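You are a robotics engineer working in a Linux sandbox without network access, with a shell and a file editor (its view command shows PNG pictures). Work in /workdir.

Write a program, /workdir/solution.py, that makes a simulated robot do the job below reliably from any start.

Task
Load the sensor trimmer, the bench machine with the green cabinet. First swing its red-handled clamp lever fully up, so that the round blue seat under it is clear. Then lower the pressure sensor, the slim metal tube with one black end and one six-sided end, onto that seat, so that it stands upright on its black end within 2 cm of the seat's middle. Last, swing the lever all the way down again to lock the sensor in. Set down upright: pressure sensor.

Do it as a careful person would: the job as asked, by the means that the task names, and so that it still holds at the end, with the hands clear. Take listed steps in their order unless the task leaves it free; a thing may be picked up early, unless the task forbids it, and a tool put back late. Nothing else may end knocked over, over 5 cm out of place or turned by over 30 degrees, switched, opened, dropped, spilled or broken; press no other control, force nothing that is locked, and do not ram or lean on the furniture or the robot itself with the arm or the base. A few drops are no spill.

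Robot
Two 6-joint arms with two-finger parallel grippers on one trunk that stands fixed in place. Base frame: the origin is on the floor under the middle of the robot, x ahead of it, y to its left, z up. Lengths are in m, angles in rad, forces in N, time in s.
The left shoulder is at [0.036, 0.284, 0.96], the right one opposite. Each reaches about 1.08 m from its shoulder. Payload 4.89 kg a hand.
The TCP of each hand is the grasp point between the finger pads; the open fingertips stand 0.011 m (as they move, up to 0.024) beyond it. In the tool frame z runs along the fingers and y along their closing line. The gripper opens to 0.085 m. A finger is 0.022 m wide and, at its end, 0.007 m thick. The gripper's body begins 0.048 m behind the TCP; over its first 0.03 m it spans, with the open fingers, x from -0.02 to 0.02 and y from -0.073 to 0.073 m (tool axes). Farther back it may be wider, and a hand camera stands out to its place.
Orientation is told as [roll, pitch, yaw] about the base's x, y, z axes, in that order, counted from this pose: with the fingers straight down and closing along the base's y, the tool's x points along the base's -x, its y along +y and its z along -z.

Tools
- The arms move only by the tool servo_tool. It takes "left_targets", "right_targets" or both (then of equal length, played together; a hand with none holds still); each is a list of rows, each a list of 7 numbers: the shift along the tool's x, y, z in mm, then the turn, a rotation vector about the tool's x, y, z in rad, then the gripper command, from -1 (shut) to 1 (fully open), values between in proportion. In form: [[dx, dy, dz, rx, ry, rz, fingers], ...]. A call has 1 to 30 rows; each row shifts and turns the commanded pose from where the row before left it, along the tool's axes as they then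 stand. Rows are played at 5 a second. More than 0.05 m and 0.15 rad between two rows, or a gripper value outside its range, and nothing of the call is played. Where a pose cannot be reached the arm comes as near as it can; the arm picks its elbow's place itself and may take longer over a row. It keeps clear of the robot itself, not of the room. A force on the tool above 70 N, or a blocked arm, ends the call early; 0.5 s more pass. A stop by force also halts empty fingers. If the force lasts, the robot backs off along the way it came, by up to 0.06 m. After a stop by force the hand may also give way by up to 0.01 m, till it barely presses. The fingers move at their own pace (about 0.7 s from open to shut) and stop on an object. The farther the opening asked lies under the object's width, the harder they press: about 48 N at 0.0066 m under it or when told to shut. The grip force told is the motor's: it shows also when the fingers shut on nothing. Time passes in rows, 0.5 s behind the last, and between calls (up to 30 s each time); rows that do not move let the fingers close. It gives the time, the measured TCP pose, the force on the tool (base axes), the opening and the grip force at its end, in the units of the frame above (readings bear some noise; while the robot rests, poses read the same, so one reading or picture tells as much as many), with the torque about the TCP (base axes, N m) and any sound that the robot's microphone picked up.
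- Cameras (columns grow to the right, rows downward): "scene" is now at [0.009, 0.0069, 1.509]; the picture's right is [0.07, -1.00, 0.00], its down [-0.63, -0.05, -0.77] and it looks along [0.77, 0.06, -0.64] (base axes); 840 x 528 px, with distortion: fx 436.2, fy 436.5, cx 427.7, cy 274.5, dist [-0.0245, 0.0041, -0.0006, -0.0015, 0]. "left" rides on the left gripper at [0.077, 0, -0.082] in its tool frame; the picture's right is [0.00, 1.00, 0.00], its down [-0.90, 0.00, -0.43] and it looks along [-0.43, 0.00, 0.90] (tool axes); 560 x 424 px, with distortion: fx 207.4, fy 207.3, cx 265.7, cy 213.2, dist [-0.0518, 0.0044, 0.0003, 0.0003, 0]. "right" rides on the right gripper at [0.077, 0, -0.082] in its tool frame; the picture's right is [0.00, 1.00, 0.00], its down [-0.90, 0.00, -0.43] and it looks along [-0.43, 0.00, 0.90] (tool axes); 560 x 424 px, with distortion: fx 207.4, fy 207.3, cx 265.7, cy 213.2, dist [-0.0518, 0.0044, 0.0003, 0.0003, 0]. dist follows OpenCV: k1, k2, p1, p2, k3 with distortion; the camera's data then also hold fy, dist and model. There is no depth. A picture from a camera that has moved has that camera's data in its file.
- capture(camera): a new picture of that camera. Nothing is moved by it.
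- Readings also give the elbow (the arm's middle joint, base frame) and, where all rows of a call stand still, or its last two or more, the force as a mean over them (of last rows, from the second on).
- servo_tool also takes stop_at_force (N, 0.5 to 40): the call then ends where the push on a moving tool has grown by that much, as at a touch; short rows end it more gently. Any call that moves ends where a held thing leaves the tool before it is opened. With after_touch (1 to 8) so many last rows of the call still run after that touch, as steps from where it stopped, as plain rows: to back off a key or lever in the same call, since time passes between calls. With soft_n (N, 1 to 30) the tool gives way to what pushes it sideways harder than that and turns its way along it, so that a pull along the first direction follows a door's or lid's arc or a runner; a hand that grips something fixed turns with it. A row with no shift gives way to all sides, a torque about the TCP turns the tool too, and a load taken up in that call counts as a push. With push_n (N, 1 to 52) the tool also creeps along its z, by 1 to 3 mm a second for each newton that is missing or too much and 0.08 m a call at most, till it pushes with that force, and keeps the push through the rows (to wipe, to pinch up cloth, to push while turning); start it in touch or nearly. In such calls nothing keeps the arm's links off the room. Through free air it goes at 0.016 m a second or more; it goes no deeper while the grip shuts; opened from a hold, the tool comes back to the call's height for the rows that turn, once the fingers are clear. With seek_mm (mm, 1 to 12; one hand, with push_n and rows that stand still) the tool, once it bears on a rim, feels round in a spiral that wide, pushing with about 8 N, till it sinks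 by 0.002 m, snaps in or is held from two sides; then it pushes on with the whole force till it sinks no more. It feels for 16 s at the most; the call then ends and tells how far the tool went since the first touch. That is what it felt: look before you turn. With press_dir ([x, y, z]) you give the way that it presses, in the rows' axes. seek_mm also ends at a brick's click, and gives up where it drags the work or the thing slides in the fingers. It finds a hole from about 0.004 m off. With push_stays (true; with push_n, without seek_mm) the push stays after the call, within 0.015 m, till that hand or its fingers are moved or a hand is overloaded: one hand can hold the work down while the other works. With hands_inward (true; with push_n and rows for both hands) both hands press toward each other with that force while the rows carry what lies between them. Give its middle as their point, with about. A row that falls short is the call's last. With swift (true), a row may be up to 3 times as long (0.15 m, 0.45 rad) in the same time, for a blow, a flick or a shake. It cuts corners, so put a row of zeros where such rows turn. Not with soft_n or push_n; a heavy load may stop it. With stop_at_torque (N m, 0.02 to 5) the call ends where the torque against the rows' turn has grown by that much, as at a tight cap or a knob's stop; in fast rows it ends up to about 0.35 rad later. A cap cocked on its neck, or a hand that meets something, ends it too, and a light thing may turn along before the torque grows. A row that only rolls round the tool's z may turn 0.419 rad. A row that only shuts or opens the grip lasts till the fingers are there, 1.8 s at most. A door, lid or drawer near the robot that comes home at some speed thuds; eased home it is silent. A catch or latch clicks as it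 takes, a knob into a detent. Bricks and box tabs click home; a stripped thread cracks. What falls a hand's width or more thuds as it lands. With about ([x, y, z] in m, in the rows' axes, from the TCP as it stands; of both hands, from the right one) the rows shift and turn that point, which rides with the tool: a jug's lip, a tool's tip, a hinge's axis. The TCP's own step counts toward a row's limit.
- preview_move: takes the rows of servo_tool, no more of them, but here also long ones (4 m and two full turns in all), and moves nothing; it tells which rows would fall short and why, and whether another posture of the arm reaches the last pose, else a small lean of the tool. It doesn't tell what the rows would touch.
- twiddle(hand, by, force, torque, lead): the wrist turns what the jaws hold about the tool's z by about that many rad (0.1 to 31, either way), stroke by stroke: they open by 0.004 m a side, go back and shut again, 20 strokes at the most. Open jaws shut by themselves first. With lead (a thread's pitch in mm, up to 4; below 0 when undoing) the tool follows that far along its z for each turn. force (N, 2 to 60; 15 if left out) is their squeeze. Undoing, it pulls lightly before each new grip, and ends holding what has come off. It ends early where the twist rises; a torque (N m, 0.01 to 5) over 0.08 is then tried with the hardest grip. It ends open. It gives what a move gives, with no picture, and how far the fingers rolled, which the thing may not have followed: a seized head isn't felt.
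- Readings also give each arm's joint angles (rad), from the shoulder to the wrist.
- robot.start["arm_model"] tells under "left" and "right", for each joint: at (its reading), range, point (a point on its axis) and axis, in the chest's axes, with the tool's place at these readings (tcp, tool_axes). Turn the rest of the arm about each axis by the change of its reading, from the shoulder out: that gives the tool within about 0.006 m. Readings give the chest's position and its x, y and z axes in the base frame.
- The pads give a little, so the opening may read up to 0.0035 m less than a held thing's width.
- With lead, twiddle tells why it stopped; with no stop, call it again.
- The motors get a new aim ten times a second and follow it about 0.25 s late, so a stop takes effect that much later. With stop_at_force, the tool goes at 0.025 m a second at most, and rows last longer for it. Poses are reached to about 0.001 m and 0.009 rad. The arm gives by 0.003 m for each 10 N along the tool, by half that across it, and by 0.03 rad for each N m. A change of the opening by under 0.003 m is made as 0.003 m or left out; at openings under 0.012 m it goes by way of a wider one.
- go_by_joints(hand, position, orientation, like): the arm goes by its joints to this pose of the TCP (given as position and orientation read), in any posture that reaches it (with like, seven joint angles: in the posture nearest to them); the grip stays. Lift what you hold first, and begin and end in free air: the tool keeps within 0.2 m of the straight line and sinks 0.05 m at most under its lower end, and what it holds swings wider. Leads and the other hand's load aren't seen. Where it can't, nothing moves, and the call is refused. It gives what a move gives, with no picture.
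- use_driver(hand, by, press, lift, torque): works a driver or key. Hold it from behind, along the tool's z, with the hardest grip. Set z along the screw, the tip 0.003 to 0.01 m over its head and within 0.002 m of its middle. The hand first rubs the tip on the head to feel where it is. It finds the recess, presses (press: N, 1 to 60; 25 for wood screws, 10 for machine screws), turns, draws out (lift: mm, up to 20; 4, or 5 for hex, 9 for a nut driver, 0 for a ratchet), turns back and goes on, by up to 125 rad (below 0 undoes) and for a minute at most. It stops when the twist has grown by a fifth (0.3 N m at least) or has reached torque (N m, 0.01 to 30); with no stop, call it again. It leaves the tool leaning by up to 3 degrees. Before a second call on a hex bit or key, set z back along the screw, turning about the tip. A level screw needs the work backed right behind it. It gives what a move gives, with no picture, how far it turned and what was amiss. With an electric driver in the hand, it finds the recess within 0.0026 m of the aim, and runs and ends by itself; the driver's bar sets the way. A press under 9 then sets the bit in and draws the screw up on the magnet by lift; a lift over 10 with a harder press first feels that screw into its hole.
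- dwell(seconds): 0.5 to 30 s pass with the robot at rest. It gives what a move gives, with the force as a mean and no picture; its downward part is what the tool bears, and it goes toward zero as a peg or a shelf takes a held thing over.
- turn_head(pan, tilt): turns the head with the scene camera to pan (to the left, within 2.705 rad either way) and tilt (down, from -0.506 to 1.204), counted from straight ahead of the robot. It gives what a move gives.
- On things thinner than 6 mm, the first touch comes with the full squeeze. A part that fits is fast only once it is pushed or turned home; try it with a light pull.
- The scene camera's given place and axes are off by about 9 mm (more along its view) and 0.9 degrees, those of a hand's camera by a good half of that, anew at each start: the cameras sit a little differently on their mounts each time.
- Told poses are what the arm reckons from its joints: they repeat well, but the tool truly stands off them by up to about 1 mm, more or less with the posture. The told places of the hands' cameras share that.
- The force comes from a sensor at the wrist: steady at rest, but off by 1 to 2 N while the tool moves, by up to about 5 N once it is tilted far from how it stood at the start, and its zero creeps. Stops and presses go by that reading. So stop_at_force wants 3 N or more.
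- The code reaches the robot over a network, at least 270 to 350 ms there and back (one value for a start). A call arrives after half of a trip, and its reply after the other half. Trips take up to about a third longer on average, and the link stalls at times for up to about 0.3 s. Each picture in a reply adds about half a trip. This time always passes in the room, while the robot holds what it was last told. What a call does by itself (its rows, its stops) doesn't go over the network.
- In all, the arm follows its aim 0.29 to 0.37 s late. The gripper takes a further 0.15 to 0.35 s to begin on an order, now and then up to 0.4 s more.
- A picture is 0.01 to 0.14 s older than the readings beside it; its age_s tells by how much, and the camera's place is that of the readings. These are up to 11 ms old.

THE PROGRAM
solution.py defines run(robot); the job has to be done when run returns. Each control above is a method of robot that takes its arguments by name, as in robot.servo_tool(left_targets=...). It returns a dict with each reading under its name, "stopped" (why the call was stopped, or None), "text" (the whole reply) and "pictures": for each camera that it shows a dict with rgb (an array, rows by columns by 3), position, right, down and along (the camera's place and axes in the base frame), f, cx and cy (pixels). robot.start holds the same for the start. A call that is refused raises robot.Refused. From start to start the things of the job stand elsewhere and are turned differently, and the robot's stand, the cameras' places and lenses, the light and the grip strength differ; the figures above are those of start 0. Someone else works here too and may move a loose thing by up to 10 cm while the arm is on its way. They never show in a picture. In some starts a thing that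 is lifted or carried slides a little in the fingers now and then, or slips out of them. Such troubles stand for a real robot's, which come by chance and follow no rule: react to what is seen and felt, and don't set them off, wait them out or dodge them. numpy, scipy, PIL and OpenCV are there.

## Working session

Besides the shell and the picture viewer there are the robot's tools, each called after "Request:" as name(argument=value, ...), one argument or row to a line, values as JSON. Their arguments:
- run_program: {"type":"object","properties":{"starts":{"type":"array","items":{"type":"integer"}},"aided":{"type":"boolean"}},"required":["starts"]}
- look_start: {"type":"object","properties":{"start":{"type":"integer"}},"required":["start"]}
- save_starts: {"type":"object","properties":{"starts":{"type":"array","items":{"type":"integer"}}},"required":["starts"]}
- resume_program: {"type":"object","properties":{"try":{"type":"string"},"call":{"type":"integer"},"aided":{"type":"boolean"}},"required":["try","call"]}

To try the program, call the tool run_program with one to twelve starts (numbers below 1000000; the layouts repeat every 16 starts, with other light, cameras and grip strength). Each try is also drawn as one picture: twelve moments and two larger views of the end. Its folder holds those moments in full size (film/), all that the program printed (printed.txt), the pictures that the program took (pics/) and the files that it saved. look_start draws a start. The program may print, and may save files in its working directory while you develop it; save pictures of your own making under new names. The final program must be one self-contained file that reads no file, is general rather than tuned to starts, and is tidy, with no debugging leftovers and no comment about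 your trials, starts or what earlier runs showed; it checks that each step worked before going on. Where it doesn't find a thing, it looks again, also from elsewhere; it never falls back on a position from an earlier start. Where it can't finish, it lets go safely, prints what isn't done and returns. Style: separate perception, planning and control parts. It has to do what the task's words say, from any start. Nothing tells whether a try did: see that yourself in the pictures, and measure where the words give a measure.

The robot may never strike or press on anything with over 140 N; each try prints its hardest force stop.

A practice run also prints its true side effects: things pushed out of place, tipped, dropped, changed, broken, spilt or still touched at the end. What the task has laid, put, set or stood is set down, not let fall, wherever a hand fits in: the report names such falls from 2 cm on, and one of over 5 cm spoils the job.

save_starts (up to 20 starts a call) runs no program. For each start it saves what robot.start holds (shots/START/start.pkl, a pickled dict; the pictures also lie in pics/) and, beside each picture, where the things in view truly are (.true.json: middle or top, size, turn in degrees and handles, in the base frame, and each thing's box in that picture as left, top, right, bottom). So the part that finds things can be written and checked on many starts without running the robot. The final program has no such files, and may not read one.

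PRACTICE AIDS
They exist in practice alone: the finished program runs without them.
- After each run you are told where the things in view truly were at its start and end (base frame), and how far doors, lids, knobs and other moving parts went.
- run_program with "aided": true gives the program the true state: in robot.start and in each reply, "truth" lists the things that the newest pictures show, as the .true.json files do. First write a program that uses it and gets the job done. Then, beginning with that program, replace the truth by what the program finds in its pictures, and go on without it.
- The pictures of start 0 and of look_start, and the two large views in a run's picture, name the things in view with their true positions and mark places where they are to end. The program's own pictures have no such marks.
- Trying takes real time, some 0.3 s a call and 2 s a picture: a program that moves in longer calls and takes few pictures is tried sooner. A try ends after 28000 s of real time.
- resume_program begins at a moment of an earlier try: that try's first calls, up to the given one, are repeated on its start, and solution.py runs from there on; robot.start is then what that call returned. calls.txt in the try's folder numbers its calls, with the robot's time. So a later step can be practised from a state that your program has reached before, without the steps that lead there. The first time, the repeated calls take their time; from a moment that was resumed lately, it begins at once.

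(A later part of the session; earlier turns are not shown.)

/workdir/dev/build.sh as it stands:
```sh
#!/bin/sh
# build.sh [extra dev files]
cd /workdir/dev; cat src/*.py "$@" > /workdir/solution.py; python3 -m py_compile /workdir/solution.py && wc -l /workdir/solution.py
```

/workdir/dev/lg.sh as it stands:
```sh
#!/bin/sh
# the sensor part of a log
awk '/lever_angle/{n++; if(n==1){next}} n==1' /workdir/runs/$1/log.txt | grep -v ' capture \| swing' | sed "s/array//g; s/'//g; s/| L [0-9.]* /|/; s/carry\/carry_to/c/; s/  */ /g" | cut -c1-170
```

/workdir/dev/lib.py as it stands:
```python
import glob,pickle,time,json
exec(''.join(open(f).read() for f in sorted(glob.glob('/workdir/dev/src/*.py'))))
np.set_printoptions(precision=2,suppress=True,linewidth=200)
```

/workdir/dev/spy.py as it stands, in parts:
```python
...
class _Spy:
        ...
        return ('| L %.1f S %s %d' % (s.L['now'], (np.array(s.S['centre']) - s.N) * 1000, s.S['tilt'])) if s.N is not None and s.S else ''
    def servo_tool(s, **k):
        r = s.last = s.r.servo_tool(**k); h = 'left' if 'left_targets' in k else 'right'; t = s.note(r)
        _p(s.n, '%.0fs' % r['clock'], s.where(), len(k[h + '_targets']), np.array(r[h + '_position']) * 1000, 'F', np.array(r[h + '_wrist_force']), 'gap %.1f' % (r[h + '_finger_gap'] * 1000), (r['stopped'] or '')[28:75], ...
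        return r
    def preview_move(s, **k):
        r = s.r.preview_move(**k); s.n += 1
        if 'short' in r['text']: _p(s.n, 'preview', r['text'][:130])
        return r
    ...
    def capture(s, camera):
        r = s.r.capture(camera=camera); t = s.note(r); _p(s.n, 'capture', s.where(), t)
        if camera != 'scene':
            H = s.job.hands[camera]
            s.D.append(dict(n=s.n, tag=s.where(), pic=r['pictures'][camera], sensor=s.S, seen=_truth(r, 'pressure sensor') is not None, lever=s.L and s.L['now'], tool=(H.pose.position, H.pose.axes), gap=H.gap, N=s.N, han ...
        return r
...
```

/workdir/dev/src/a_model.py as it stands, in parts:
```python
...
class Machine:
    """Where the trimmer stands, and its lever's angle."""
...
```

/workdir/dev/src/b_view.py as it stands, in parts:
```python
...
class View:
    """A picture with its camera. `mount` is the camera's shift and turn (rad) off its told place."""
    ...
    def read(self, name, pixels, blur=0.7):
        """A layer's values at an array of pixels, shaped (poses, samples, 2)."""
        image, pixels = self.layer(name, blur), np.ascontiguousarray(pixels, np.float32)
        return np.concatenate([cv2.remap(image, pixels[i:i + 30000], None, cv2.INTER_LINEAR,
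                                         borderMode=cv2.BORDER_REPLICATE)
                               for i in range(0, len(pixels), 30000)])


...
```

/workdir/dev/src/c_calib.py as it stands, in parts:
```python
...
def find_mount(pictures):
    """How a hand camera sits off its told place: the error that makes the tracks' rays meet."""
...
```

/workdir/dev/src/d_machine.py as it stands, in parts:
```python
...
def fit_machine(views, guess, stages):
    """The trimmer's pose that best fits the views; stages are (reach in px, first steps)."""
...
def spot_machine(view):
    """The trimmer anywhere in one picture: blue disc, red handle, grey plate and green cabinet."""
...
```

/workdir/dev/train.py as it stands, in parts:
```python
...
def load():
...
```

Request:
run_program(
  starts=[5003,17781,40960,73337,123454,250006,333345,471111,600010,718284,864207,999986],
)

```text
start 5003: the program ran to its end; ended at 224 s after 130 calls; force stops 0; side effects: test sensor tipped; test sensor on the floor; test sensor was dropped, not set down; picture: runs/021_start5003/film.png
truly, at the start (base frame, m): sensor trimmer clamp lever middle [0.866, 0.066, 0.947], turned to -0.0 degrees (shut 0.0, open 88.0); pressure sensor middle [0.602, -0.168, 0.853], turned -24.0 degrees; sensor trimmer nest top [0.89, 0.066, 0.85], turned 0.0 degrees; sensor trimmer start button middle [0.78, -0.175, 0.849], slid to -0.0 (shut 0.0, open 0.005)
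truly, at the end (base frame, m): sensor trimmer clamp lever middle [0.947, 0.066, 1.039], turned to 88.0 degrees (shut 0.0, open 88.0); pressure sensor middle [0.413, -0.231, 0.012], turned 127.0 degrees; sensor trimmer nest top [0.89, 0.066, 0.85], turned 0.0 degrees; capacitor meter start button middle [0.78, 0.345, 0.849], slid to -0.0 (shut 0.0, open 0.005); capacitor meter discharge button middle [0.78, 0.41, 0.849], slid to -0.0 (shut 0.0, open 0.005); motor capacitor middle [0.64, 0.34, 0.86], turned -90.0 degrees; motor capacitor middle [0.64, 0.41, 0.86], turned -90.0 degrees; capacitor meter clamp lever middle [0.953, 0.58, 1.057], turned to 88.0 degrees (shut 0.0, open 88.0); capacitor meter power switch middle [1.066, 0.355, 0.955], turned to -0.0 degrees (shut 0.0, open 90.0)
truly, parts that move: sensor trimmer clamp lever turns from 0 (shut) to 88 (open) degrees: -0 at the start, -0 to 88 on the way, 88 at the end; sensor trimmer start button slides from 0 (shut) to 5 (open) mm: -0 at the start, -0 to -0 on the way, -0 at the end; capacitor meter start button slides from 0 (shut) to 5 (open) mm: -0 at the start, -0 to -0 on the way, -0 at the end; capacitor meter discharge button slides from 0 (shut) to 5 (open) mm: -0 at the start, -0 to -0 on the way, -0 at the end; sensor trimmer trim switch turns from 0 (shut) to 90 (open) degrees: 0 at the start, 0 to 0 on the way, 0 at the end; sensor trimmer power switch turns from 0 (shut) to 90 (open) degrees: -0 at the start, -0 to -0 on the way, -0 at the end; capacitor meter power switch turns from 0 (shut) to 90 (open) degrees: -0 at the start, -0 to -0 on the way, -0 at the end; electrical bench sensors drawer slides from 0 (shut) to 363 (open) mm: 0 at the start, 0 to 0 on the way, 0 at the end
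Trying again: the sensor is not in the fingers.
Stopped: the sensor is not to be found. Not done: stand the sensor on the seat; swing the lever down.

start 17781: the program ran to its end; ended at 266 s after 189 calls; force stops 0; side effects: none; picture: runs/021_start17781/film.png
truly, at the start (base frame, m): sensor trimmer clamp lever middle [0.816, 0.016, 0.947], turned to -0.0 degrees (shut 0.0, open 88.0); pressure sensor middle [0.568, -0.341, 0.853], turned 172.0 degrees; sensor trimmer nest top [0.84, 0.016, 0.85], turned 0.0 degrees
truly, at the end (base frame, m): sensor trimmer clamp lever middle [0.816, 0.016, 0.948], turned to 0.2 degrees (shut 0.0, open 88.0); pressure sensor middle [0.842, 0.014, 0.883], turned -158.0 degrees; sensor trimmer nest top [0.84, 0.016, 0.85], turned 0.0 degrees; tray for passed parts middle [0.69, -0.52, 0.845], turned -90.0 degrees
truly, parts that move: sensor trimmer clamp lever turns from 0 (shut) to 88 (open) degrees: -0 at the start, -0 to 88 on the way, 0.2 at the end; capacitor meter start button slides from 0 (shut) to 5 (open) mm: -0 at the start, -0 to -0 on the way, -0 at the end; capacitor meter discharge button slides from 0 (shut) to 5 (open) mm: -0 at the start, -0 to -0 on the way, -0 at the end; sensor trimmer start button slides from 0 (shut) to 5 (open) mm: -0 at the start, -0 to -0 on the way, -0 at the end; sensor trimmer trim switch turns from 0 (shut) to 90 (open) degrees: 0 at the start, 0 to 0 on the way, 0 at the end; sensor trimmer power switch turns from 0 (shut) to 90 (open) degrees: -0 at the start, -0 to -0 on the way, -0 at the end; capacitor meter power switch turns from 0 (shut) to 90 (open) degrees: -0 at the start, -0 to -0 on the way, -0 at the end; electrical bench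 sensors drawer slides from 0 (shut) to 363 (open) mm: 0 at the start, 0 to 0 on the way, 0 at the end
Done: the sensor stands on the seat and the lever is down.

start 40960: the program ran to its end; ended at 207 s after 129 calls; force stops 0; side effects: none; picture: runs/021_start40960/film.png
truly, at the start (base frame, m): sensor trimmer clamp lever middle [0.816, -0.034, 0.947], turned to -0.0 degrees (shut 0.0, open 88.0); pressure sensor middle [0.583, 0.172, 0.853], turned -113.0 degrees; sensor trimmer nest top [0.84, -0.034, 0.85], turned 0.0 degrees; motor capacitor middle [0.552, 0.38, 0.86], turned -90.0 degrees; motor capacitor middle [0.552, 0.45, 0.86], turned -90.0 degrees; capacitor meter start button middle [0.73, 0.245, 0.849], slid to -0.0 (shut 0.0, open 0.005)
truly, at the end (base frame, m): sensor trimmer clamp lever middle [0.816, -0.034, 0.948], turned to 0.2 degrees (shut 0.0, open 88.0); pressure sensor middle [0.842, -0.035, 0.883], turned -113.0 degrees; sensor trimmer nest top [0.84, -0.034, 0.85], turned 0.0 degrees; motor capacitor middle [0.552, 0.45, 0.86], turned -90.0 degrees; tray for passed parts middle [0.69, -0.57, 0.845], turned -90.0 degrees; motor capacitor middle [0.552, 0.38, 0.86], turned -90.0 degrees
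truly, parts that move: sensor trimmer clamp lever turns from 0 (shut) to 88 (open) degrees: -0 at the start, -0 to 88 on the way, 0.2 at the end; capacitor meter start button slides from 0 (shut) to 5 (open) mm: -0 at the start, -0 to -0 on the way, -0 at the end; capacitor meter discharge button slides from 0 (shut) to 5 (open) mm: -0 at the start, -0 to -0 on the way, -0 at the end; sensor trimmer start button slides from 0 (shut) to 5 (open) mm: -0 at the start, -0 to -0 on the way, -0 at the end; sensor trimmer trim switch turns from 0 (shut) to 90 (open) degrees: 0 at the start, 0 to 0 on the way, 0 at the end; sensor trimmer power switch turns from 0 (shut) to 90 (open) degrees: -0 at the start, -0 to -0 on the way, -0 at the end; capacitor meter power switch turns from 0 (shut) to 90 (open) degrees: -0 at the start, -0 to -0 on the way, -0 at the end; electrical bench capacitors drawer slides from 0 (shut) to 363 (open) mm: 0 at the start, 0 to 0 on the way, 0 at the end
Done: the sensor stands on the seat and the lever is down.

start 73337: the program ran to its end; ended at 222 s after 135 calls; force stops 0; side effects: none; picture: runs/021_start73337/film.png
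truly, at the start (base frame, m): sensor trimmer clamp lever middle [0.816, 0.066, 0.947], turned to -0.0 degrees (shut 0.0, open 88.0); pressure sensor middle [0.538, 0.193, 0.853], turned 63.0 degrees; sensor trimmer nest top [0.84, 0.066, 0.85], turned 0.0 degrees
truly, at the end (base frame, m): sensor trimmer clamp lever middle [0.816, 0.066, 0.948], turned to 0.2 degrees (shut 0.0, open 88.0); pressure sensor middle [0.841, 0.066, 0.883], turned 67.0 degrees; sensor trimmer nest top [0.84, 0.066, 0.85], turned 0.0 degrees; motor capacitor middle [0.622, 0.48, 0.86], turned -90.0 degrees; motor capacitor middle [0.622, 0.55, 0.86], turned -90.0 degrees; capacitor meter discharge button middle [0.73, 0.41, 0.849], slid to -0.0 (shut 0.0, open 0.005); capacitor meter start button middle [0.73, 0.345, 0.849], slid to -0.0 (shut 0.0, open 0.005)
truly, parts that move: sensor trimmer clamp lever turns from 0 (shut) to 88 (open) degrees: -0 at the start, -0 to 88 on the way, 0.2 at the end; capacitor meter start button slides from 0 (shut) to 5 (open) mm: -0 at the start, -0 to -0 on the way, -0 at the end; capacitor meter discharge button slides from 0 (shut) to 5 (open) mm: -0 at the start, -0 to -0 on the way, -0 at the end; sensor trimmer start button slides from 0 (shut) to 5 (open) mm: -0 at the start, -0 to -0 on the way, -0 at the end; sensor trimmer trim switch turns from 0 (shut) to 90 (open) degrees: 0 at the start, 0 to 0 on the way, 0 at the end; sensor trimmer power switch turns from 0 (shut) to 90 (open) degrees: -0 at the start, -0 to -0 on the way, -0 at the end; capacitor meter power switch turns from 0 (shut) to 90 (open) degrees: -0 at the start, -0 to -0 on the way, -0 at the end
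Done: the sensor stands on the seat and the lever is down.

start 123454: the program ran to its end; ended at 212 s after 132 calls; force stops 0; side effects: none; picture: runs/021_start123454/film.png
truly, at the start (base frame, m): sensor trimmer clamp lever middle [0.816, 0.016, 0.947], turned to -0.0 degrees (shut 0.0, open 88.0); pressure sensor middle [0.64, -0.113, 0.853], turned -22.0 degrees; sensor trimmer nest top [0.84, 0.016, 0.85], turned 0.0 degrees; motor capacitor middle [0.59, 0.26, 0.86], turned -90.0 degrees; motor capacitor middle [0.59, 0.33, 0.86], turned -90.0 degrees
truly, at the end (base frame, m): sensor trimmer clamp lever middle [0.816, 0.016, 0.948], turned to 0.2 degrees (shut 0.0, open 88.0); pressure sensor middle [0.843, 0.015, 0.883], turned -23.0 degrees; sensor trimmer nest top [0.84, 0.016, 0.85], turned 0.0 degrees; tray for passed parts middle [0.69, -0.52, 0.845], turned -90.0 degrees
truly, parts that move: sensor trimmer clamp lever turns from 0 (shut) to 88 (open) degrees: -0 at the start, -0 to 88 on the way, 0.2 at the end; capacitor meter start button slides from 0 (shut) to 5 (open) mm: -0 at the start, -0 to -0 on the way, -0 at the end; capacitor meter discharge button slides from 0 (shut) to 5 (open) mm: -0 at the start, -0 to -0 on the way, -0 at the end; sensor trimmer start button slides from 0 (shut) to 5 (open) mm: -0 at the start, -0 to -0 on the way, -0 at the end; sensor trimmer trim switch turns from 0 (shut) to 90 (open) degrees: 0 at the start, 0 to 0 on the way, 0 at the end; sensor trimmer power switch turns from 0 (shut) to 90 (open) degrees: -0 at the start, -0 to -0 on the way, -0 at the end; capacitor meter power switch turns from 0 (shut) to 90 (open) degrees: -0 at the start, -0 to -0 on the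 way, -0 at the end; electrical bench sensors drawer slides from 0 (shut) to 363 (open) mm: 0 at the start, 0 to 0 on the way, 0 at the end
Done: the sensor stands on the seat and the lever is down.

start 250006: the program ran to its end; ended at 321 s after 192 calls; force stops 0; side effects: none; picture: runs/021_start250006/film.png
truly, at the start (base frame, m): sensor trimmer clamp lever middle [0.866, -0.034, 0.947], turned to -0.0 degrees (shut 0.0, open 88.0); pressure sensor middle [0.614, -0.282, 0.853], turned 4.0 degrees; sensor trimmer nest top [0.89, -0.034, 0.85], turned 0.0 degrees
truly, at the end (base frame, m): sensor trimmer clamp lever middle [0.866, -0.034, 0.948], turned to 0.2 degrees (shut 0.0, open 88.0); pressure sensor middle [0.889, -0.032, 0.883], turned 157.0 degrees; sensor trimmer nest top [0.89, -0.034, 0.85], turned 0.0 degrees
truly, parts that move: sensor trimmer clamp lever turns from 0 (shut) to 88 (open) degrees: -0 at the start, -0 to 88 on the way, 0.2 at the end; capacitor meter start button slides from 0 (shut) to 5 (open) mm: -0 at the start, -0 to -0 on the way, -0 at the end; capacitor meter discharge button slides from 0 (shut) to 5 (open) mm: -0 at the start, -0 to -0 on the way, -0 at the end; sensor trimmer start button slides from 0 (shut) to 5 (open) mm: -0 at the start, -0 to -0 on the way, -0 at the end; sensor trimmer trim switch turns from 0 (shut) to 90 (open) degrees: 0 at the start, 0 to 0 on the way, 0 at the end; sensor trimmer power switch turns from 0 (shut) to 90 (open) degrees: -0 at the start, -0 to -0 on the way, -0 at the end; capacitor meter power switch turns from 0 (shut) to 90 (open) degrees: -0 at the start, -0 to -0 on the way, -0 at the end; electrical bench sensors drawer slides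 from 0 (shut) to 363 (open) mm: 0 at the start, 0 to 0 on the way, 0 at the end
Trying again: the sensor is not in the fingers.
Trying again: the sensor is not in the fingers.
Done: the sensor stands on the seat and the lever is down.

start 333345: the program ran to its end; ended at 208 s after 134 calls; force stops 0; side effects: none; picture: runs/021_start333345/film.png
truly, at the start (base frame, m): sensor trimmer clamp lever middle [0.866, 0.016, 0.947], turned to -0.0 degrees (shut 0.0, open 88.0); pressure sensor middle [0.645, -0.185, 0.853], turned 103.0 degrees; sensor trimmer nest top [0.89, 0.016, 0.85], turned 0.0 degrees
truly, at the end (base frame, m): sensor trimmer clamp lever middle [0.866, 0.016, 0.947], turned to 0.0 degrees (shut 0.0, open 88.0); pressure sensor middle [0.893, 0.015, 0.883], turned 104.0 degrees; sensor trimmer nest top [0.89, 0.016, 0.85], turned 0.0 degrees; tray for passed parts middle [0.74, -0.52, 0.845], turned -90.0 degrees
truly, parts that move: sensor trimmer clamp lever turns from 0 (shut) to 88 (open) degrees: -0 at the start, -0 to 88 on the way, 0 at the end; capacitor meter start button slides from 0 (shut) to 5 (open) mm: -0 at the start, -0 to -0 on the way, -0 at the end; capacitor meter discharge button slides from 0 (shut) to 5 (open) mm: -0 at the start, -0 to -0 on the way, -0 at the end; sensor trimmer start button slides from 0 (shut) to 5 (open) mm: -0 at the start, -0 to -0 on the way, -0 at the end; sensor trimmer trim switch turns from 0 (shut) to 90 (open) degrees: 0 at the start, 0 to 0 on the way, 0 at the end; sensor trimmer power switch turns from 0 (shut) to 90 (open) degrees: -0 at the start, -0 to -0 on the way, -0 at the end; capacitor meter power switch turns from 0 (shut) to 90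 (open) degrees: -0 at the start, -0 to -0 on the way, -0 at the end; electrical bench sensors drawer slides from 0 (shut) to 363 (open) mm: 0 at the start, 0 to 0 on the way, 0 at the end
Done: the sensor stands on the seat and the lever is down.

start 471111: the program ran to its end; ended at 210 s after 135 calls; force stops 0; side effects: none; picture: runs/021_start471111/film.png
truly, at the start (base frame, m): sensor trimmer clamp lever middle [0.866, 0.016, 0.947], turned to -0.0 degrees (shut 0.0, open 88.0); pressure sensor middle [0.615, -0.202, 0.853], turned 55.0 degrees; sensor trimmer nest top [0.89, 0.016, 0.85], turned 0.0 degrees
truly, at the end (base frame, m): sensor trimmer clamp lever middle [0.866, 0.016, 0.948], turned to 0.2 degrees (shut 0.0, open 88.0); pressure sensor middle [0.892, 0.016, 0.883], turned 56.0 degrees; sensor trimmer nest top [0.89, 0.016, 0.85], turned 0.0 degrees; motor capacitor middle [0.598, 0.43, 0.86], turned -90.0 degrees; motor capacitor middle [0.598, 0.5, 0.86], turned -90.0 degrees
truly, parts that move: sensor trimmer clamp lever turns from 0 (shut) to 88 (open) degrees: -0 at the start, -0 to 88 on the way, 0.2 at the end; capacitor meter start button slides from 0 (shut) to 5 (open) mm: -0 at the start, -0 to -0 on the way, -0 at the end; capacitor meter discharge button slides from 0 (shut) to 5 (open) mm: -0 at the start, -0 to -0 on the way, -0 at the end; sensor trimmer start button slides from 0 (shut) to 5 (open) mm: -0 at the start, -0 to -0 on the way, -0 at the end; sensor trimmer trim switch turns from 0 (shut) to 90 (open) degrees: 0 at the start, 0 to 0 on the way, 0 at the end; sensor trimmer power switch turns from 0 (shut) to 90 (open) degrees: -0 at the start, -0 to -0 on the way,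 -0 at the end; capacitor meter power switch turns from 0 (shut) to 90 (open) degrees: -0 at the start, -0 to -0 on the way, -0 at the end; electrical bench sensors drawer slides from 0 (shut) to 363 (open) mm: 0 at the start, 0 to 0 on the way, 0 at the end
Done: the sensor stands on the seat and the lever is down.

start 600010: the program ran to its end; ended at 208 s after 135 calls; force stops 0; side effects: none; picture: runs/021_start600010/film.png
truly, at the start (base frame, m): sensor trimmer clamp lever middle [0.816, 0.066, 0.947], turned to -0.0 degrees (shut 0.0, open 88.0); pressure sensor middle [0.638, -0.094, 0.853], turned 155.0 degrees; sensor trimmer nest top [0.84, 0.066, 0.85], turned 0.0 degrees; sensor trimmer start button middle [0.73, -0.175, 0.849], slid to -0.0 (shut 0.0, open 0.005)
truly, at the end (base frame, m): sensor trimmer clamp lever middle [0.816, 0.066, 0.947], turned to 0.0 degrees (shut 0.0, open 88.0); pressure sensor middle [0.843, 0.065, 0.883], turned 156.0 degrees; sensor trimmer nest top [0.84, 0.066, 0.85], turned 0.0 degrees; motor capacitor middle [0.59, 0.47, 0.86], turned -90.0 degrees; motor capacitor middle [0.59, 0.4, 0.86], turned -90.0 degrees; capacitor meter discharge button middle [0.73, 0.41, 0.849], slid to -0.0 (shut 0.0, open 0.005); capacitor meter start button middle [0.73, 0.345, 0.849], slid to -0.0 (shut 0.0, open 0.005)
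truly, parts that move: sensor trimmer clamp lever turns from 0 (shut) to 88 (open) degrees: -0 at the start, -0 to 88 on the way, 0 at the end; sensor trimmer start button slides from 0 (shut) to 5 (open) mm: -0 at the start, -0 to -0 on the way, -0 at the end; capacitor meter start button slides from 0 (shut) to 5 (open) mm: -0 at the start, -0 to -0 on the way, -0 at the end; capacitor meter discharge button slides from 0 (shut) to 5 (open) mm: -0 at the start, -0 to -0 on the way, -0 at the end; sensor trimmer trim switch turns from 0 (shut) to 90 (open) degrees: 0 at the start, 0 to 0 on the way, 0 at the end; sensor trimmer power switch turns from 0 (shut) to 90 (open) degrees: -0 at the start, -0 to -0 on the way, -0 at the end; capacitor meter power switch turns from 0 (shut) to 90 (open) degrees: -0 at the start, -0 to -0 on the way, -0 at the end; electrical bench sensors drawer slides from 0 (shut) to 363 (open) mm: 0 at the start, 0 to 0 on the way, 0 at the end
Done: the sensor stands on the seat and the lever is down.

start 718284: the program ran to its end; ended at 282 s after 164 calls; force stops 0; side effects: none; picture: runs/021_start718284/film.png
truly, at the start (base frame, m): sensor trimmer clamp lever middle [0.816, 0.066, 0.947], turned to -0.0 degrees (shut 0.0, open 88.0); pressure sensor middle [0.536, -0.008, 0.853], turned 163.0 degrees; sensor trimmer nest top [0.84, 0.066, 0.85], turned 0.0 degrees
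truly, at the end (base frame, m): sensor trimmer clamp lever middle [0.816, 0.066, 0.947], turned to 0.0 degrees (shut 0.0, open 88.0); pressure sensor middle [0.832, 0.068, 0.883], turned 161.0 degrees; sensor trimmer nest top [0.84, 0.066, 0.85], turned 0.0 degrees; capacitor meter start button middle [0.73, 0.345, 0.849], slid to -0.0 (shut 0.0, open 0.005); capacitor meter discharge button middle [0.73, 0.41, 0.849], slid to -0.0 (shut 0.0, open 0.005); capacitor meter power switch middle [1.016, 0.355, 0.955], turned to -0.0 degrees (shut 0.0, open 90.0); sensor trimmer start button middle [0.73, -0.175, 0.849], slid to -0.0 (shut 0.0, open 0.005); sensor trimmer trim switch middle [0.85, -0.16, 0.856], turned to 0.0 degrees (shut 0.0, open 90.0)
truly, parts that move: sensor trimmer clamp lever turns from 0 (shut) to 88 (open) degrees: -0 at the start, -0 to 88 on the way, 0 at the end; capacitor meter start button slides from 0 (shut) to 5 (open) mm: -0 at the start, -0 to -0 on the way, -0 at the end; capacitor meter discharge button slides from 0 (shut) to 5 (open) mm: -0 at the start, -0 to -0 on the way, -0 at the end; sensor trimmer start button slides from 0 (shut) to 5 (open) mm: -0 at the start, -0 to -0 on the way, -0 at the end; sensor trimmer trim switch turns from 0 (shut) to 90 (open) degrees: 0 at the start, 0 to 0 on the way, 0 at the end; sensor trimmer power switch turns from 0 (shut) to 90 (open) degrees: -0 at the start, -0 to -0 on the way, -0 at the end; capacitor meter power switch turns from 0 (shut) to 90 (open) degrees: -0 at the start, -0 to -0 on the way, -0 at the end
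Stopped: the lever stays at 2 degrees. Not done: swing the lever down.

start 864207: the program ran to its end; ended at 202 s after 108 calls; force stops 0; side effects: none; picture: runs/021_start864207/film.png
truly, at the start (base frame, m): sensor trimmer clamp lever middle [0.866, 0.066, 0.947], turned to -0.0 degrees (shut 0.0, open 88.0); pressure sensor middle [0.704, 0.067, 0.853], turned 109.0 degrees; sensor trimmer nest top [0.89, 0.066, 0.85], turned 0.0 degrees; motor capacitor middle [0.64, 0.335, 0.86], turned -90.0 degrees; motor capacitor middle [0.64, 0.405, 0.86], turned -90.0 degrees; sensor trimmer start button middle [0.78, -0.175, 0.849], slid to -0.0 (shut 0.0, open 0.005)
truly, at the end (base frame, m): sensor trimmer clamp lever middle [0.866, 0.066, 0.948], turned to 0.1 degrees (shut 0.0, open 88.0); pressure sensor middle [0.889, 0.066, 0.883], turned 112.0 degrees; sensor trimmer nest top [0.89, 0.066, 0.85], turned 0.0 degrees; motor capacitor middle [0.64, 0.405, 0.86], turned -90.0 degrees; motor capacitor middle [0.64, 0.335, 0.86], turned -90.0 degrees
truly, parts that move: sensor trimmer clamp lever turns from 0 (shut) to 88 (open) degrees: -0 at the start, -0 to 88 on the way, 0.1 at the end; sensor trimmer start button slides from 0 (shut) to 5 (open) mm: -0 at the start, -0 to -0 on the way, -0 at the end; capacitor meter start button slides from 0 (shut) to 5 (open) mm: -0 at the start, -0 to -0 on the way, -0 at the end; capacitor meter discharge button slides from 0 (shut) to 5 (open) mm: -0 at the start, -0 to -0 on the way, -0 at the end; sensor trimmer trim switch turns from 0 (shut) to 90 (open) degrees: 0 at the start, 0 to 0 on the way, 0 at the end; sensor trimmer power switch turns from 0 (shut) to 90 (open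) degrees: -0 at the start, -0 to -0 on the way, -0 at the end; capacitor meter power switch turns from 0 (shut) to 90 (open) degrees: -0 at the start, -0 to -0 on the way, -0 at the end
Done: the sensor stands on the seat and the lever is down.

start 999986: the program ran to its end; ended at 198 s after 106 calls; force stops 0; side effects: none; picture: runs/021_start999986/film.png
truly, at the start (base frame, m): sensor trimmer clamp lever middle [0.816, 0.016, 0.947], turned to -0.0 degrees (shut 0.0, open 88.0); pressure sensor middle [0.593, 0.049, 0.853], turned -20.0 degrees; sensor trimmer nest top [0.84, 0.016, 0.85], turned 0.0 degrees
truly, at the end (base frame, m): sensor trimmer clamp lever middle [0.816, 0.016, 0.948], turned to 0.2 degrees (shut 0.0, open 88.0); pressure sensor middle [0.838, 0.016, 0.883], turned -20.0 degrees; sensor trimmer nest top [0.84, 0.016, 0.85], turned 0.0 degrees; tray for passed parts middle [0.69, -0.52, 0.845], turned -90.0 degrees
truly, parts that move: sensor trimmer clamp lever turns from 0 (shut) to 88 (open) degrees: -0 at the start, -0 to 88 on the way, 0.2 at the end; capacitor meter start button slides from 0 (shut) to 5 (open) mm: -0 at the start, -0 to -0 on the way, -0 at the end; capacitor meter discharge button slides from 0 (shut) to 5 (open) mm: -0 at the start, -0 to -0 on the way, -0 at the end; sensor trimmer start button slides from 0 (shut) to 5 (open) mm: -0 at the start, -0 to -0 on the way, -0 at the end; sensor trimmer trim switch turns from 0 (shut) to 90 (open) degrees: 0 at the start, 0 to 0 on the way, 0 at the end; sensor trimmer power switch turns from 0 (shut) to 90 (open) degrees: -0 at the start, -0 to -0 on the way, -0 at the end; capacitor meter power switch turns from 0 (shut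) to 90 (open) degrees: -0 at the start, -0 to -0 on the way, -0 at the end
Done: the sensor stands on the seat and the lever is down.
```

```bash
cd /workdir; sed -n '58,90p' runs/021_start5003/calls.txt | tr '\n' ';' | sed 's/servo_tool/S/g; s/preview_move/P/g; s/capture/C/g'; ls runs/021_start5003/pics/*.png | xargs -n1 basename | tr '\n' ' '; cd dev; ./build.sh spy.py
```

```text
58 108.0 s P;59 108.3 s P;60 108.7 s P;61 109.0 s P;62 109.4 s P;63 109.7 s P;64 110.1 s P;65 110.5 s P;66 110.8 s P;67 111.1 s P;68 111.5 s P;69 111.9 s P;70 112.3 s P;71 112.6 s P;72 113.0 s P;73 113.4 s P;74 113.8 s P;75 114.1 s P;76 114.6 s P;77 115.0 s P;78 117.4 s S;79 120.2 s S;80 122.0 s S;81 126.3 s S;82 126.6 s P;83 129.3 s S;84 129.8 s C;85 131.8 s P;86 134.6 s S;87 134.9 s C;88 137.1 s P;89 141.3 s S;90 141.7 s C;000_left.png 000_right.png 000_scene.png 005_left.png 008_left.png 012_left.png 015_left.png 019_left.png 022_left.png 026_left.png 053_left.png 057_left.png 061_left.png 064_left.png 066_left.png 070_left.png 101_left.png 105_left.png 108_left.png 112_left.png 116_left.png 119_left.png 123_left.png 127_left.png 130_left.png 134_left.png 137_left.png 141_left.png 144_left.png 148_left.png 152_left.png 155_left.png 1638 /workdir/solution.py
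```

Request:
run_program(
  starts=[5003,718284],
  aided=true,
)

```text
start 5003: the program ran to its end; ended at 227 s after 152 calls; force stops 0; side effects: none; picture: runs/022_start5003/film.png
truly, at the start (base frame, m): sensor trimmer clamp lever middle [0.866, 0.066, 0.947], turned to -0.0 degrees (shut 0.0, open 88.0); pressure sensor middle [0.602, -0.168, 0.853], turned -24.0 degrees; sensor trimmer nest top [0.89, 0.066, 0.85], turned 0.0 degrees; sensor trimmer start button middle [0.78, -0.175, 0.849], slid to -0.0 (shut 0.0, open 0.005)
truly, at the end (base frame, m): sensor trimmer clamp lever middle [0.866, 0.066, 0.947], turned to 0.0 degrees (shut 0.0, open 88.0); pressure sensor middle [0.893, 0.064, 0.883], turned -23.0 degrees; sensor trimmer nest top [0.89, 0.066, 0.85], turned 0.0 degrees; motor capacitor middle [0.64, 0.41, 0.86], turned -90.0 degrees; motor capacitor middle [0.64, 0.34, 0.86], turned -90.0 degrees
truly, parts that move: sensor trimmer clamp lever turns from 0 (shut) to 88 (open) degrees: -0 at the start, -0 to 88 on the way, 0 at the end; sensor trimmer start button slides from 0 (shut) to 5 (open) mm: -0 at the start, -0 to -0 on the way, -0 at the end; capacitor meter start button slides from 0 (shut) to 5 (open) mm: -0 at the start, -0 to -0 on the way, -0 at the end; capacitor meter discharge button slides from 0 (shut) to 5 (open) mm: -0 at the start, -0 to -0 on the way, -0 at the end; sensor trimmer trim switch turns from 0 (shut) to 90 (open) degrees: 0 at the start, 0 to 0 on the way, 0 at the end; sensor trimmer power switch turns from 0 (shut) to 90 (open) degrees: -0 at the start, -0 to -0 on the way, -0 at the end; capacitor meter power switch turns from 0 (shut) to 90 (open) degrees: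 -0 at the start, -0 to -0 on the way, -0 at the end; electrical bench sensors drawer slides from 0 (shut) to 363 (open) mm: 0 at the start, 0 to 0 on the way, 0 at the end
Done: the sensor stands on the seat and the lever is down.

start 718284: the program ran to its end; ended at 210 s after 113 calls; force stops 0; side effects: none; picture: runs/022_start718284/film.png
truly, at the start (base frame, m): sensor trimmer clamp lever middle [0.816, 0.066, 0.947], turned to -0.0 degrees (shut 0.0, open 88.0); pressure sensor middle [0.536, -0.008, 0.853], turned 163.0 degrees; sensor trimmer nest top [0.84, 0.066, 0.85], turned 0.0 degrees
truly, at the end (base frame, m): sensor trimmer clamp lever middle [0.816, 0.066, 0.947], turned to 0.0 degrees (shut 0.0, open 88.0); pressure sensor middle [0.841, 0.065, 0.883], turned 161.0 degrees; sensor trimmer nest top [0.84, 0.066, 0.85], turned 0.0 degrees; motor capacitor middle [0.59, 0.539, 0.86], turned -90.0 degrees; motor capacitor middle [0.59, 0.609, 0.86], turned -90.0 degrees; capacitor meter discharge button middle [0.73, 0.41, 0.849], slid to -0.0 (shut 0.0, open 0.005); capacitor meter start button middle [0.73, 0.345, 0.849], slid to -0.0 (shut 0.0, open 0.005)
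truly, parts that move: sensor trimmer clamp lever turns from 0 (shut) to 88 (open) degrees: -0 at the start, -0 to 88 on the way, 0 at the end; capacitor meter start button slides from 0 (shut) to 5 (open) mm: -0 at the start, -0 to -0 on the way, -0 at the end; capacitor meter discharge button slides from 0 (shut) to 5 (open) mm: -0 at the start, -0 to -0 on the way, -0 at the end; sensor trimmer start button slides from 0 (shut) to 5 (open) mm: -0 at the start, -0 to -0 on the way, -0 at the end; sensor trimmer trim switch turns from 0 (shut) to 90 (open) degrees: 0 at the start, 0 to 0 on the way, 0 at the end; sensor trimmer power switch turns from 0 (shut) to 90 (open) degrees: -0 at the start, -0 to -0 on the way, -0 at the end; capacitor meter power switch turns from 0 (shut) to 90 (open) degrees: -0 at the start, -0 to -0 on the way, -0 at the end
Done: the sensor stands on the seat and the lever is down.
```

```bash
cd /workdir/dev; ./build.sh; ./lg.sh 022_start5003 | sed -n '1,32p' | cut -c1-150; grep "spot_m\|fit_mach\|mount\|lever_angle" ../runs/022_start718284/log.txt | sed "s/array//g; s/'//g; s/  */ /g"
```

```text
1577 /workdir/solution.py
44 90s find_sensor/inspect/go 12 [ 560.7 -168.3 977.3] F [ 0.1 -0.5 0. ] gap 84.8 |S [-288. -234. 3.] 0
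 find_sensor (up, score 6.7, err, ([-0.4, -0.5, -1.2])) 0.4s
 fit_resting (up, score 6.7, err, ([-0.4, -0.5, -1.2])) 0.0s
 borne_out (up, score 6.7, err, ([-0.4, -0.5, -1.2])) 0.0s
49 94s take/go 4 [ 544.5 -168.4 937.8] F [ 0.1 -1.9 0.1] gap 44.9 |S [-288. -234. 3.] 0
 fit_resting (up, score 8.0, err, ([-0.7, -0.2, -1.2])) 0.1s
51 98s take/feel 10 [ 573.8 -168.2 896.6] F [-0.1 -1.7 0.1] gap 44.9 |S [-288. -234. 3.] 0
 fit_resting (up, score 7.8, err, ([-0.4, -0.2, -1.2])) 0.1s
53 102s take/feel 11 [ 602.1 -167.9 855.1] F [-0.1 -1.8 0.3] gap 44.9 |S [-288. -234. 3.] 0
 fit_resting (up, score 7.1, err, ([ 0.8, 0.3, -1.2])) 0.0s
55 104s take/set_gap 1 [ 602. -168. 855.1] F [-0.2 -1.7 0.2] gap 24.0 |S [-288. -234. 3.] 0
56 106s feel 5 [ 602.4 -168. 874.7] F [ 0.3 -1.6 -1.5] gap 24.0 |S [-288. -234. 22.] 0
 fit_held (score 7.60, grip at 35.8, lean 34.9, tilt 0.1, err, ([-0.3, 0.2, -0.1])) 0.6s
79 118s c/feel 13 [ 627.9 -116.7 875.1] F [-0.6 -1.9 -0.9] gap 24.0 |S [-262. -183. 23.] 0
 fit_held (score 7.67, grip at 35.8, lean 33.9, tilt 0.9, err, ([-0.4, 0.5, -0.7])) 0.3s
93 127s c/feel 13 [652. -65.2 873.9] F [-0.3 -1.7 -0.3] gap 24.0 |S [-238. -131. 22.] 1
 fit_held (score 7.01, grip at 34.8, lean 34.4, tilt 0.3, err, ([-0.3, -0.2, -0.9])) 0.3s
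97 132s c/feel 13 [675.3 -14.9 874.1] F [-0.4 -1.6 -0.9] gap 24.0 |S [-215. -81. 22.] 0
 fit_held (score 6.90, grip at 36.0, lean 34.9, tilt 0.4, err, ([ 0.1, 0.2, -0.9])) 0.3s
100 138s c/feel 17 [724.1 12.6 896.6] F [-0.5 -1.6 -0.8] gap 24.0 |S [-166. -54. 44.] 0
 fit_held (score 7.60, grip at 35.8, lean 35.9, tilt 1.0, err, ([-0.6, 0.6, -0.2])) 0.4s
103 143s c/feel 13 [773.6 38.6 897.4] F [-0.4 -2. -0.9] gap 24.0 |S [-116. -27. 45.] 1
 fit_held (score 7.66, grip at 36.0, lean 35.4, tilt 0.4, err, ([-1. , -0.4, -0.6])) 0.3s
106 148s c/feel 13 [821.7 65.6 898. ] F [-0.1 -1.7 -0.8] gap 24.0 |S [-68. -1. 46.] 0
 fit_held (score 7.37, grip at 35.8, lean 34.4, tilt 0.9, err, ([-0.5, 0.3, -0.8])) 0.4s
109 153s c/feel 16 [892.2 65.1 905.5] F [-0.8 -1.6 -0.9] gap 24.0 |S [ 2. -1. 51.] 1
 fit_held (score 6.95, grip at 38.3, lean 34.9, tilt 0.6, err, ([-0. , 1.3, -0.8])) 0.4s
112 156s c/feel 2 [891.8 64.1 907.8] F [-0.3 -1.7 -1.3] gap 24.0 |S [ 2. -2. 53.] 1
113 158s set_down/feel 11 [892.3 64.1 888.1] F [ 0.2 -1.6 0.8] gap 24.0 ): the force on the tool changed by as much as |S [ 2. -2. 33.] 1
114 160s set_down/set_gap 1 [892.3 64.1 888.1] F [-0.2 -1.6 0.2] gap 51.6 |S [ 3. -2. 33.] 0
115 162s set_down/go 6 [845.9 63.7 953.3] F [-0.1 -1.9 -0.7] gap 51.6 |S [ 3. -2. 33.] 0
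117 165s find_sensor/inspect/go 4 [ 850.9 65.2 1008.2] F [-0.2 -1. -0.5] gap 85.2 |S [ 3. -2. 33.] 0
 spot_machine (([-1.5, 8.1, 14.4]), yaw 0.0, 0.52) 1.4s
 spot_machine (([ 8. , 2.7, -14.1]), yaw 1.2, 0.52) 1.2s
 find_mount (([ 3. , 1.5, -10.3]), ([ 0.1, -0.3, -0. ])) 1.9s
 spot_machine (([ 3.4, 2.8, -4.4]), yaw 1.0, 0.52) 1.1s
 spot_machine (([ 1.3, 2.5, -1.6]), yaw 0.5, 0.48) 1.4s
 spot_machine (([ 5.4, -0.3, -5.1]), yaw 0.5, 0.34) 0.6s
 fit_machine (([ 0.7, 2.1, -0.9]), yaw 0.2, 0.49) 0.5s
 lever_angle 88.0 0.1s
 lever_angle 0.25 0.0s
```

```bash
cd /workdir; ls runs/021_start5003/film | tr '\n' ' '; sed -n '50,58p;76,79p' runs/021_start5003/calls.txt | tr '\n' ';'; python3 - <<'E'
import cv2,numpy as np,glob
r='/workdir/runs/021_start5003/'
a=[cv2.imread(r+'pics/%s_left.png'%n) for n in ('066','070','101')]
cv2.imwrite('/tmp/o.png',cv2.resize(np.hstack(a),None,fx=0.8,fy=0.8,interpolation=cv2.INTER_AREA))
E
```

```text
00_0s.png 01_15s.png 02_44s.png 03_56s.png 04_76s.png 05_91s.png 06_110s.png 07_126s.png 08_153s.png 09_170s.png 10_201s.png 11_224s.png 50 98.4 s servo_tool;51 98.8 s capture;52 102.0 s servo_tool;53 102.3 s capture;54 104.5 s servo_tool;55 106.5 s servo_tool;56 106.9 s capture;57 107.7 s preview_move;58 108.0 s preview_move;76 114.6 s preview_move;77 115.0 s preview_move;78 117.4 s servo_tool;79 120.2 s servo_tool;
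```

View /tmp/o.png

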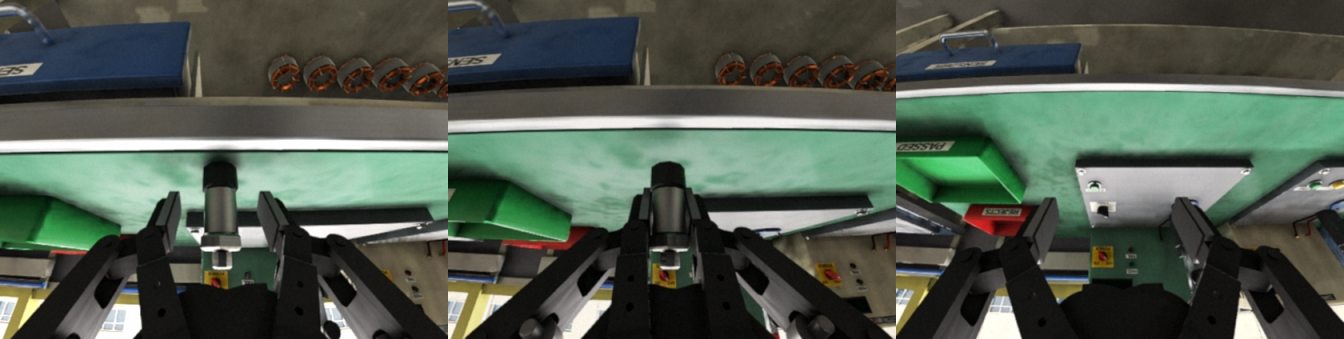

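```bash
cd /workdir; cat > solution.py <<'E'
import numpy as np
def run(robot):
    def S(r):
        T=r.get('truth') or []
        if isinstance(T,dict): T=T.get('things',[])
        return [(t['centre'],t.get('tilt'),t.get('yaw')) for t in T if t['name']=='pressure sensor']
    r=robot.start
    print(r['clock'],r['left_position'],r['left_orientation'],r['left_finger_gap'],r.get('stopped'),r.get('heard'),S(r))
    for i in range(3):
        r=robot.capture(camera='left'); print(r.get('clock'),r.get('heard'),S(r))
    r=robot.dwell(seconds=2); print(r['clock'],r.get('heard'))
    r=robot.capture(camera='left'); print(r.get('clock'),r.get('heard'),S(r))
E
```

```text
(no output)
```

Request:
resume_program(
  try="021_start5003",
  call=78,
  aided=true,
)

```text
start 5003: the program ran to its end; ended at 122 s after 5 calls; force stops 0; side effects: test sensor tipped; test sensor on the floor; test sensor was dropped, not set down; picture: runs/023_start5003/film.png
truly, at the start (base frame, m): sensor trimmer clamp lever middle [0.866, 0.066, 0.947], turned to -0.0 degrees (shut 0.0, open 88.0); pressure sensor middle [0.602, -0.168, 0.853], turned -24.0 degrees; sensor trimmer nest top [0.89, 0.066, 0.85], turned 0.0 degrees; sensor trimmer start button middle [0.78, -0.175, 0.849], slid to -0.0 (shut 0.0, open 0.005)
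truly, at the end (base frame, m): sensor trimmer clamp lever middle [0.947, 0.066, 1.039], turned to 88.0 degrees (shut 0.0, open 88.0); pressure sensor middle [0.413, -0.231, 0.012], turned 127.0 degrees; sensor trimmer nest top [0.89, 0.066, 0.85], turned 0.0 degrees; sensor trimmer start button middle [0.78, -0.175, 0.849], slid to -0.0 (shut 0.0, open 0.005); sensor trimmer trim switch middle [0.9, -0.16, 0.856], turned to 0.0 degrees (shut 0.0, open 90.0); tray for passed parts middle [0.74, -0.47, 0.845], turned -90.0 degrees; electrical bench sensors drawer middle [0.735, -0.41, 0.661], slid to 0.0 (shut 0.0, open 0.363)
truly, parts that move: sensor trimmer clamp lever turns from 0 (shut) to 88 (open) degrees: -0 at the start, -0 to 88 on the way, 88 at the end; sensor trimmer start button slides from 0 (shut) to 5 (open) mm: -0 at the start, -0 to -0 on the way, -0 at the end; capacitor meter start button slides from 0 (shut) to 5 (open) mm: -0 at the start, -0 to -0 on the way, -0 at the end; capacitor meter discharge button slides from 0 (shut) to 5 (open) mm: -0 at the start, -0 to -0 on the way, -0 at the end; sensor trimmer trim switch turns from 0 (shut) to 90 (open) degrees: 0 at the start, 0 to 0 on the way, 0 at the end; sensor trimmer power switch turns from 0 (shut) to 90 (open) degrees: -0 at the start, -0 to -0 on the way, -0 at the end; capacitor meter power switch turns from 0 (shut) to 90 (open) degrees: -0 at the start, -0 to -0 on the way, -0 at the end; electrical bench sensors drawer slides from 0 (shut) to 363 (open) mm: 0 at the start, 0 to 0 on the way, 0 at the end
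117.4 [0.6177, -0.1382, 0.8763] [-0.001, -0.62, 0.204] 0.0 stopped in row 9 (left hand): the held thing left the tool; the commanded pose is now the measured one thud [([0.467, -0.144, 0.163], 48, 67.0)]
None None [([0.545, -0.133, 0.061], 176, 145.0)]
None None [([0.41, -0.223, 0.022], 75, 113.0)]
None None [([0.413, -0.231, 0.012], 90, 127.0)]
121.8 None
None None [([0.413, -0.231, 0.012], 90, 127.0)]
```

```bash
cd /workdir/dev; ./build.sh
```

```text
1577 /workdir/solution.py
```

```bash
cd /workdir
cd dev; cat > /tmp/d.py <<'E'
import pickle,numpy as np,glob,re,os
np.set_printoptions(precision=0,suppress=True)
for r in sorted(glob.glob('/workdir/runs/0*/log.txt')):
    if not os.path.exists(r.replace('log.txt','rec.pkl')): continue
    L=open(r).read().split('\n'); R=None
    for i,l in enumerate(L):
        if re.search(r'carry',l) and re.search(r'gap 0\.\d',l):
            R=R or pickle.load(open(r.replace('log.txt','rec.pkl'),'rb'))
            n=int(l.split()[0]); tcp=np.array(re.search(r'\[([^]]*)\]',l).group(1).split(),float)
            prev=[d for d in R['D'] if d['n']<n][-1]; nxt=[d for d in R['D'] if d['n']>n and d['seen']]
            if not nxt: continue
            ax=prev['tool'][1]; h=ax[:2,2]/np.linalg.norm(ax[:2,2]); d=np.array(nxt[0]['sensor']['centre'])*1000-tcp
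            own=tcp-prev['N']*1000
            print(r.split('/')[3],n,'own',own,'yaw %.0f lean %.0f'%(np.degrees(np.arctan2(h[1],h[0])),np.degrees(np.arccos(-ax[2,2]))),'fwd %.0f left %.0f'%(d[:2]@h,d[:2]@[-h[1],h[0]]),'tilt',nxt[0]['sensor']['tilt'])
E
python3 /tmp/d.py
cat > /tmp/b.py <<'E'
import sys,json,glob; sys.path.insert(0,'/workdir/dev')
from lib import *
np.set_printoptions(precision=1,suppress=True)
fs=sorted(glob.glob('/workdir/runs/021_start718284/pics/*_left.png'))[1:8]
print(list(json.load(open(fs[0][:-3]+'json')).keys()))
P=[dict(json.load(open(f[:-3]+'json')),rgb=cv2.imread(f)[...,::-1].copy()) for f in fs]
N=np.array([.84,.066,.85])
m=find_mount(P); print(m[:3]*1000,np.degrees(m[3:]))
V=[View(p,m) for p in P]
G=[spot_machine(v) for v in V[:3]]; print([((g.seat-N)*1000,g.yaw,g.lever,round(s,2)) for g,s in G])
g=max(G,key=lambda x:x[1])[0]
for g0 in (g,Machine(N,0.,0.)):
    M,s=fit_machine(V,g0,[(3.0,[.004,.004,.004,2,0]),(1.2,[.001,.001,.001,1,0])]); print((M.seat-N)*1000,M.yaw,s)
E
python3 /tmp/b.py
```

```text
009_start15 47 own [-223.    1.   63.] yaw 0 lean 28 fwd 3 left -1 tilt 0
009_start3 68 own [-167.  -55.   46.] yaw 0 lean 34 fwd -77 left -9 tilt 90
010_start17 46 own [-191. -158.   79.] yaw 0 lean 35 fwd -91 left -44 tilt 90
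012_start19 112 own [-4. 20. 98.] yaw -0 lean 40 fwd 35 left 162 tilt 90
012_start19 144 own [-83. -64. 104.] yaw -0 lean 40 fwd -40 left -28 tilt 90
014_start27 110 own [-205. -147.   58.] yaw -0 lean 35 fwd -63 left -66 tilt 0
014_start27 132 own [-149. -143.   60.] yaw 0 lean 35 fwd -78 left -46 tilt 0
020_start37 336 own [-237.  -20.   12.] yaw -0 lean 45 fwd 32 left 22 tilt 90
['position', 'right', 'down', 'along', 'f', 'cx', 'cy', 'fy', 'dist', 'model', 'age_s']
[-0.1  0.2 -0.1] [0.  0.  0.1]Traceback (most recent call last):
  File "/tmp/b.py", line 10, in <module>
    G=[spot_machine(v) for v in V[:3]]; print([((g.seat-N)*1000,g.yaw,g.lever,round(s,2)) for g,s in G])
                                                 ^^^^^^
AttributeError: 'NoneType' object has no attribute 'seat'
```

```bash
cd /workdir/dev; ls ../runs/021_start718284/pics/*.png | xargs -n1 basename | tr '\n' ' '; cat ../runs/021_start718284/pics/005_left.json | tr -d ' \n' | cut -c1-420; echo; sed -n 1,26p ../runs/021_start718284/calls.txt | tr '\n' ';' | sed 's/servo_tool/S/g; s/preview_move/P/g; s/capture/C/g; s/ s / /g'; python3 - <<'E'
import cv2,numpy as np,glob
fs=sorted(glob.glob('/workdir/runs/021_start718284/pics/*_left.png'))[1:9]
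a=[cv2.resize(cv2.imread(f),None,fx=0.55,fy=0.55,interpolation=cv2.INTER_AREA) for f in fs]
cv2.imwrite('/tmp/o.png',np.vstack([np.hstack(a[:4]),np.hstack(a[4:])]))
E
```

```text
000_left.png 000_right.png 000_scene.png 005_left.png 008_left.png 012_left.png 016_left.png 019_left.png 023_left.png 026_left.png 052_left.png 056_left.png 060_left.png 063_left.png 065_left.png 069_left.png 073_left.png 076_left.png 080_left.png 083_left.png 087_left.png 090_left.png 100_left.png 133_left.png 163_left.png 193_left.png {"position":[0.4987,0.1537,1.1835],"right":[-0.0026,1.0,0.0008],"down":[0.8619,0.0018,0.5071],"along":[0.5071,0.002,-0.8619],"f":207.4,"cx":265.7,"cy":213.2,"fy":207.3,"dist":[-0.0518,0.0044,0.0003,0.0003,0],"model":"radial","age_s":0.091}

1 3.9 S;2 4.4 P;3 7.0 S;4 7.4 C;5 9.1 P;6 11.9 S;7 12.2 C;8 12.8 P;9 15.8 S;10 16.2 C;11 16.7 P;12 19.5 S;13 19.9 C;14 20.5 P;15 23.5 S;16 23.8 C;17 24.4 P;18 27.3 S;19 27.8 C;20 28.3 P;21 31.1 S;22 31.5 C;23 44.5 P;24 46.9 S;25 51.3 S;26 53.7 S;
```

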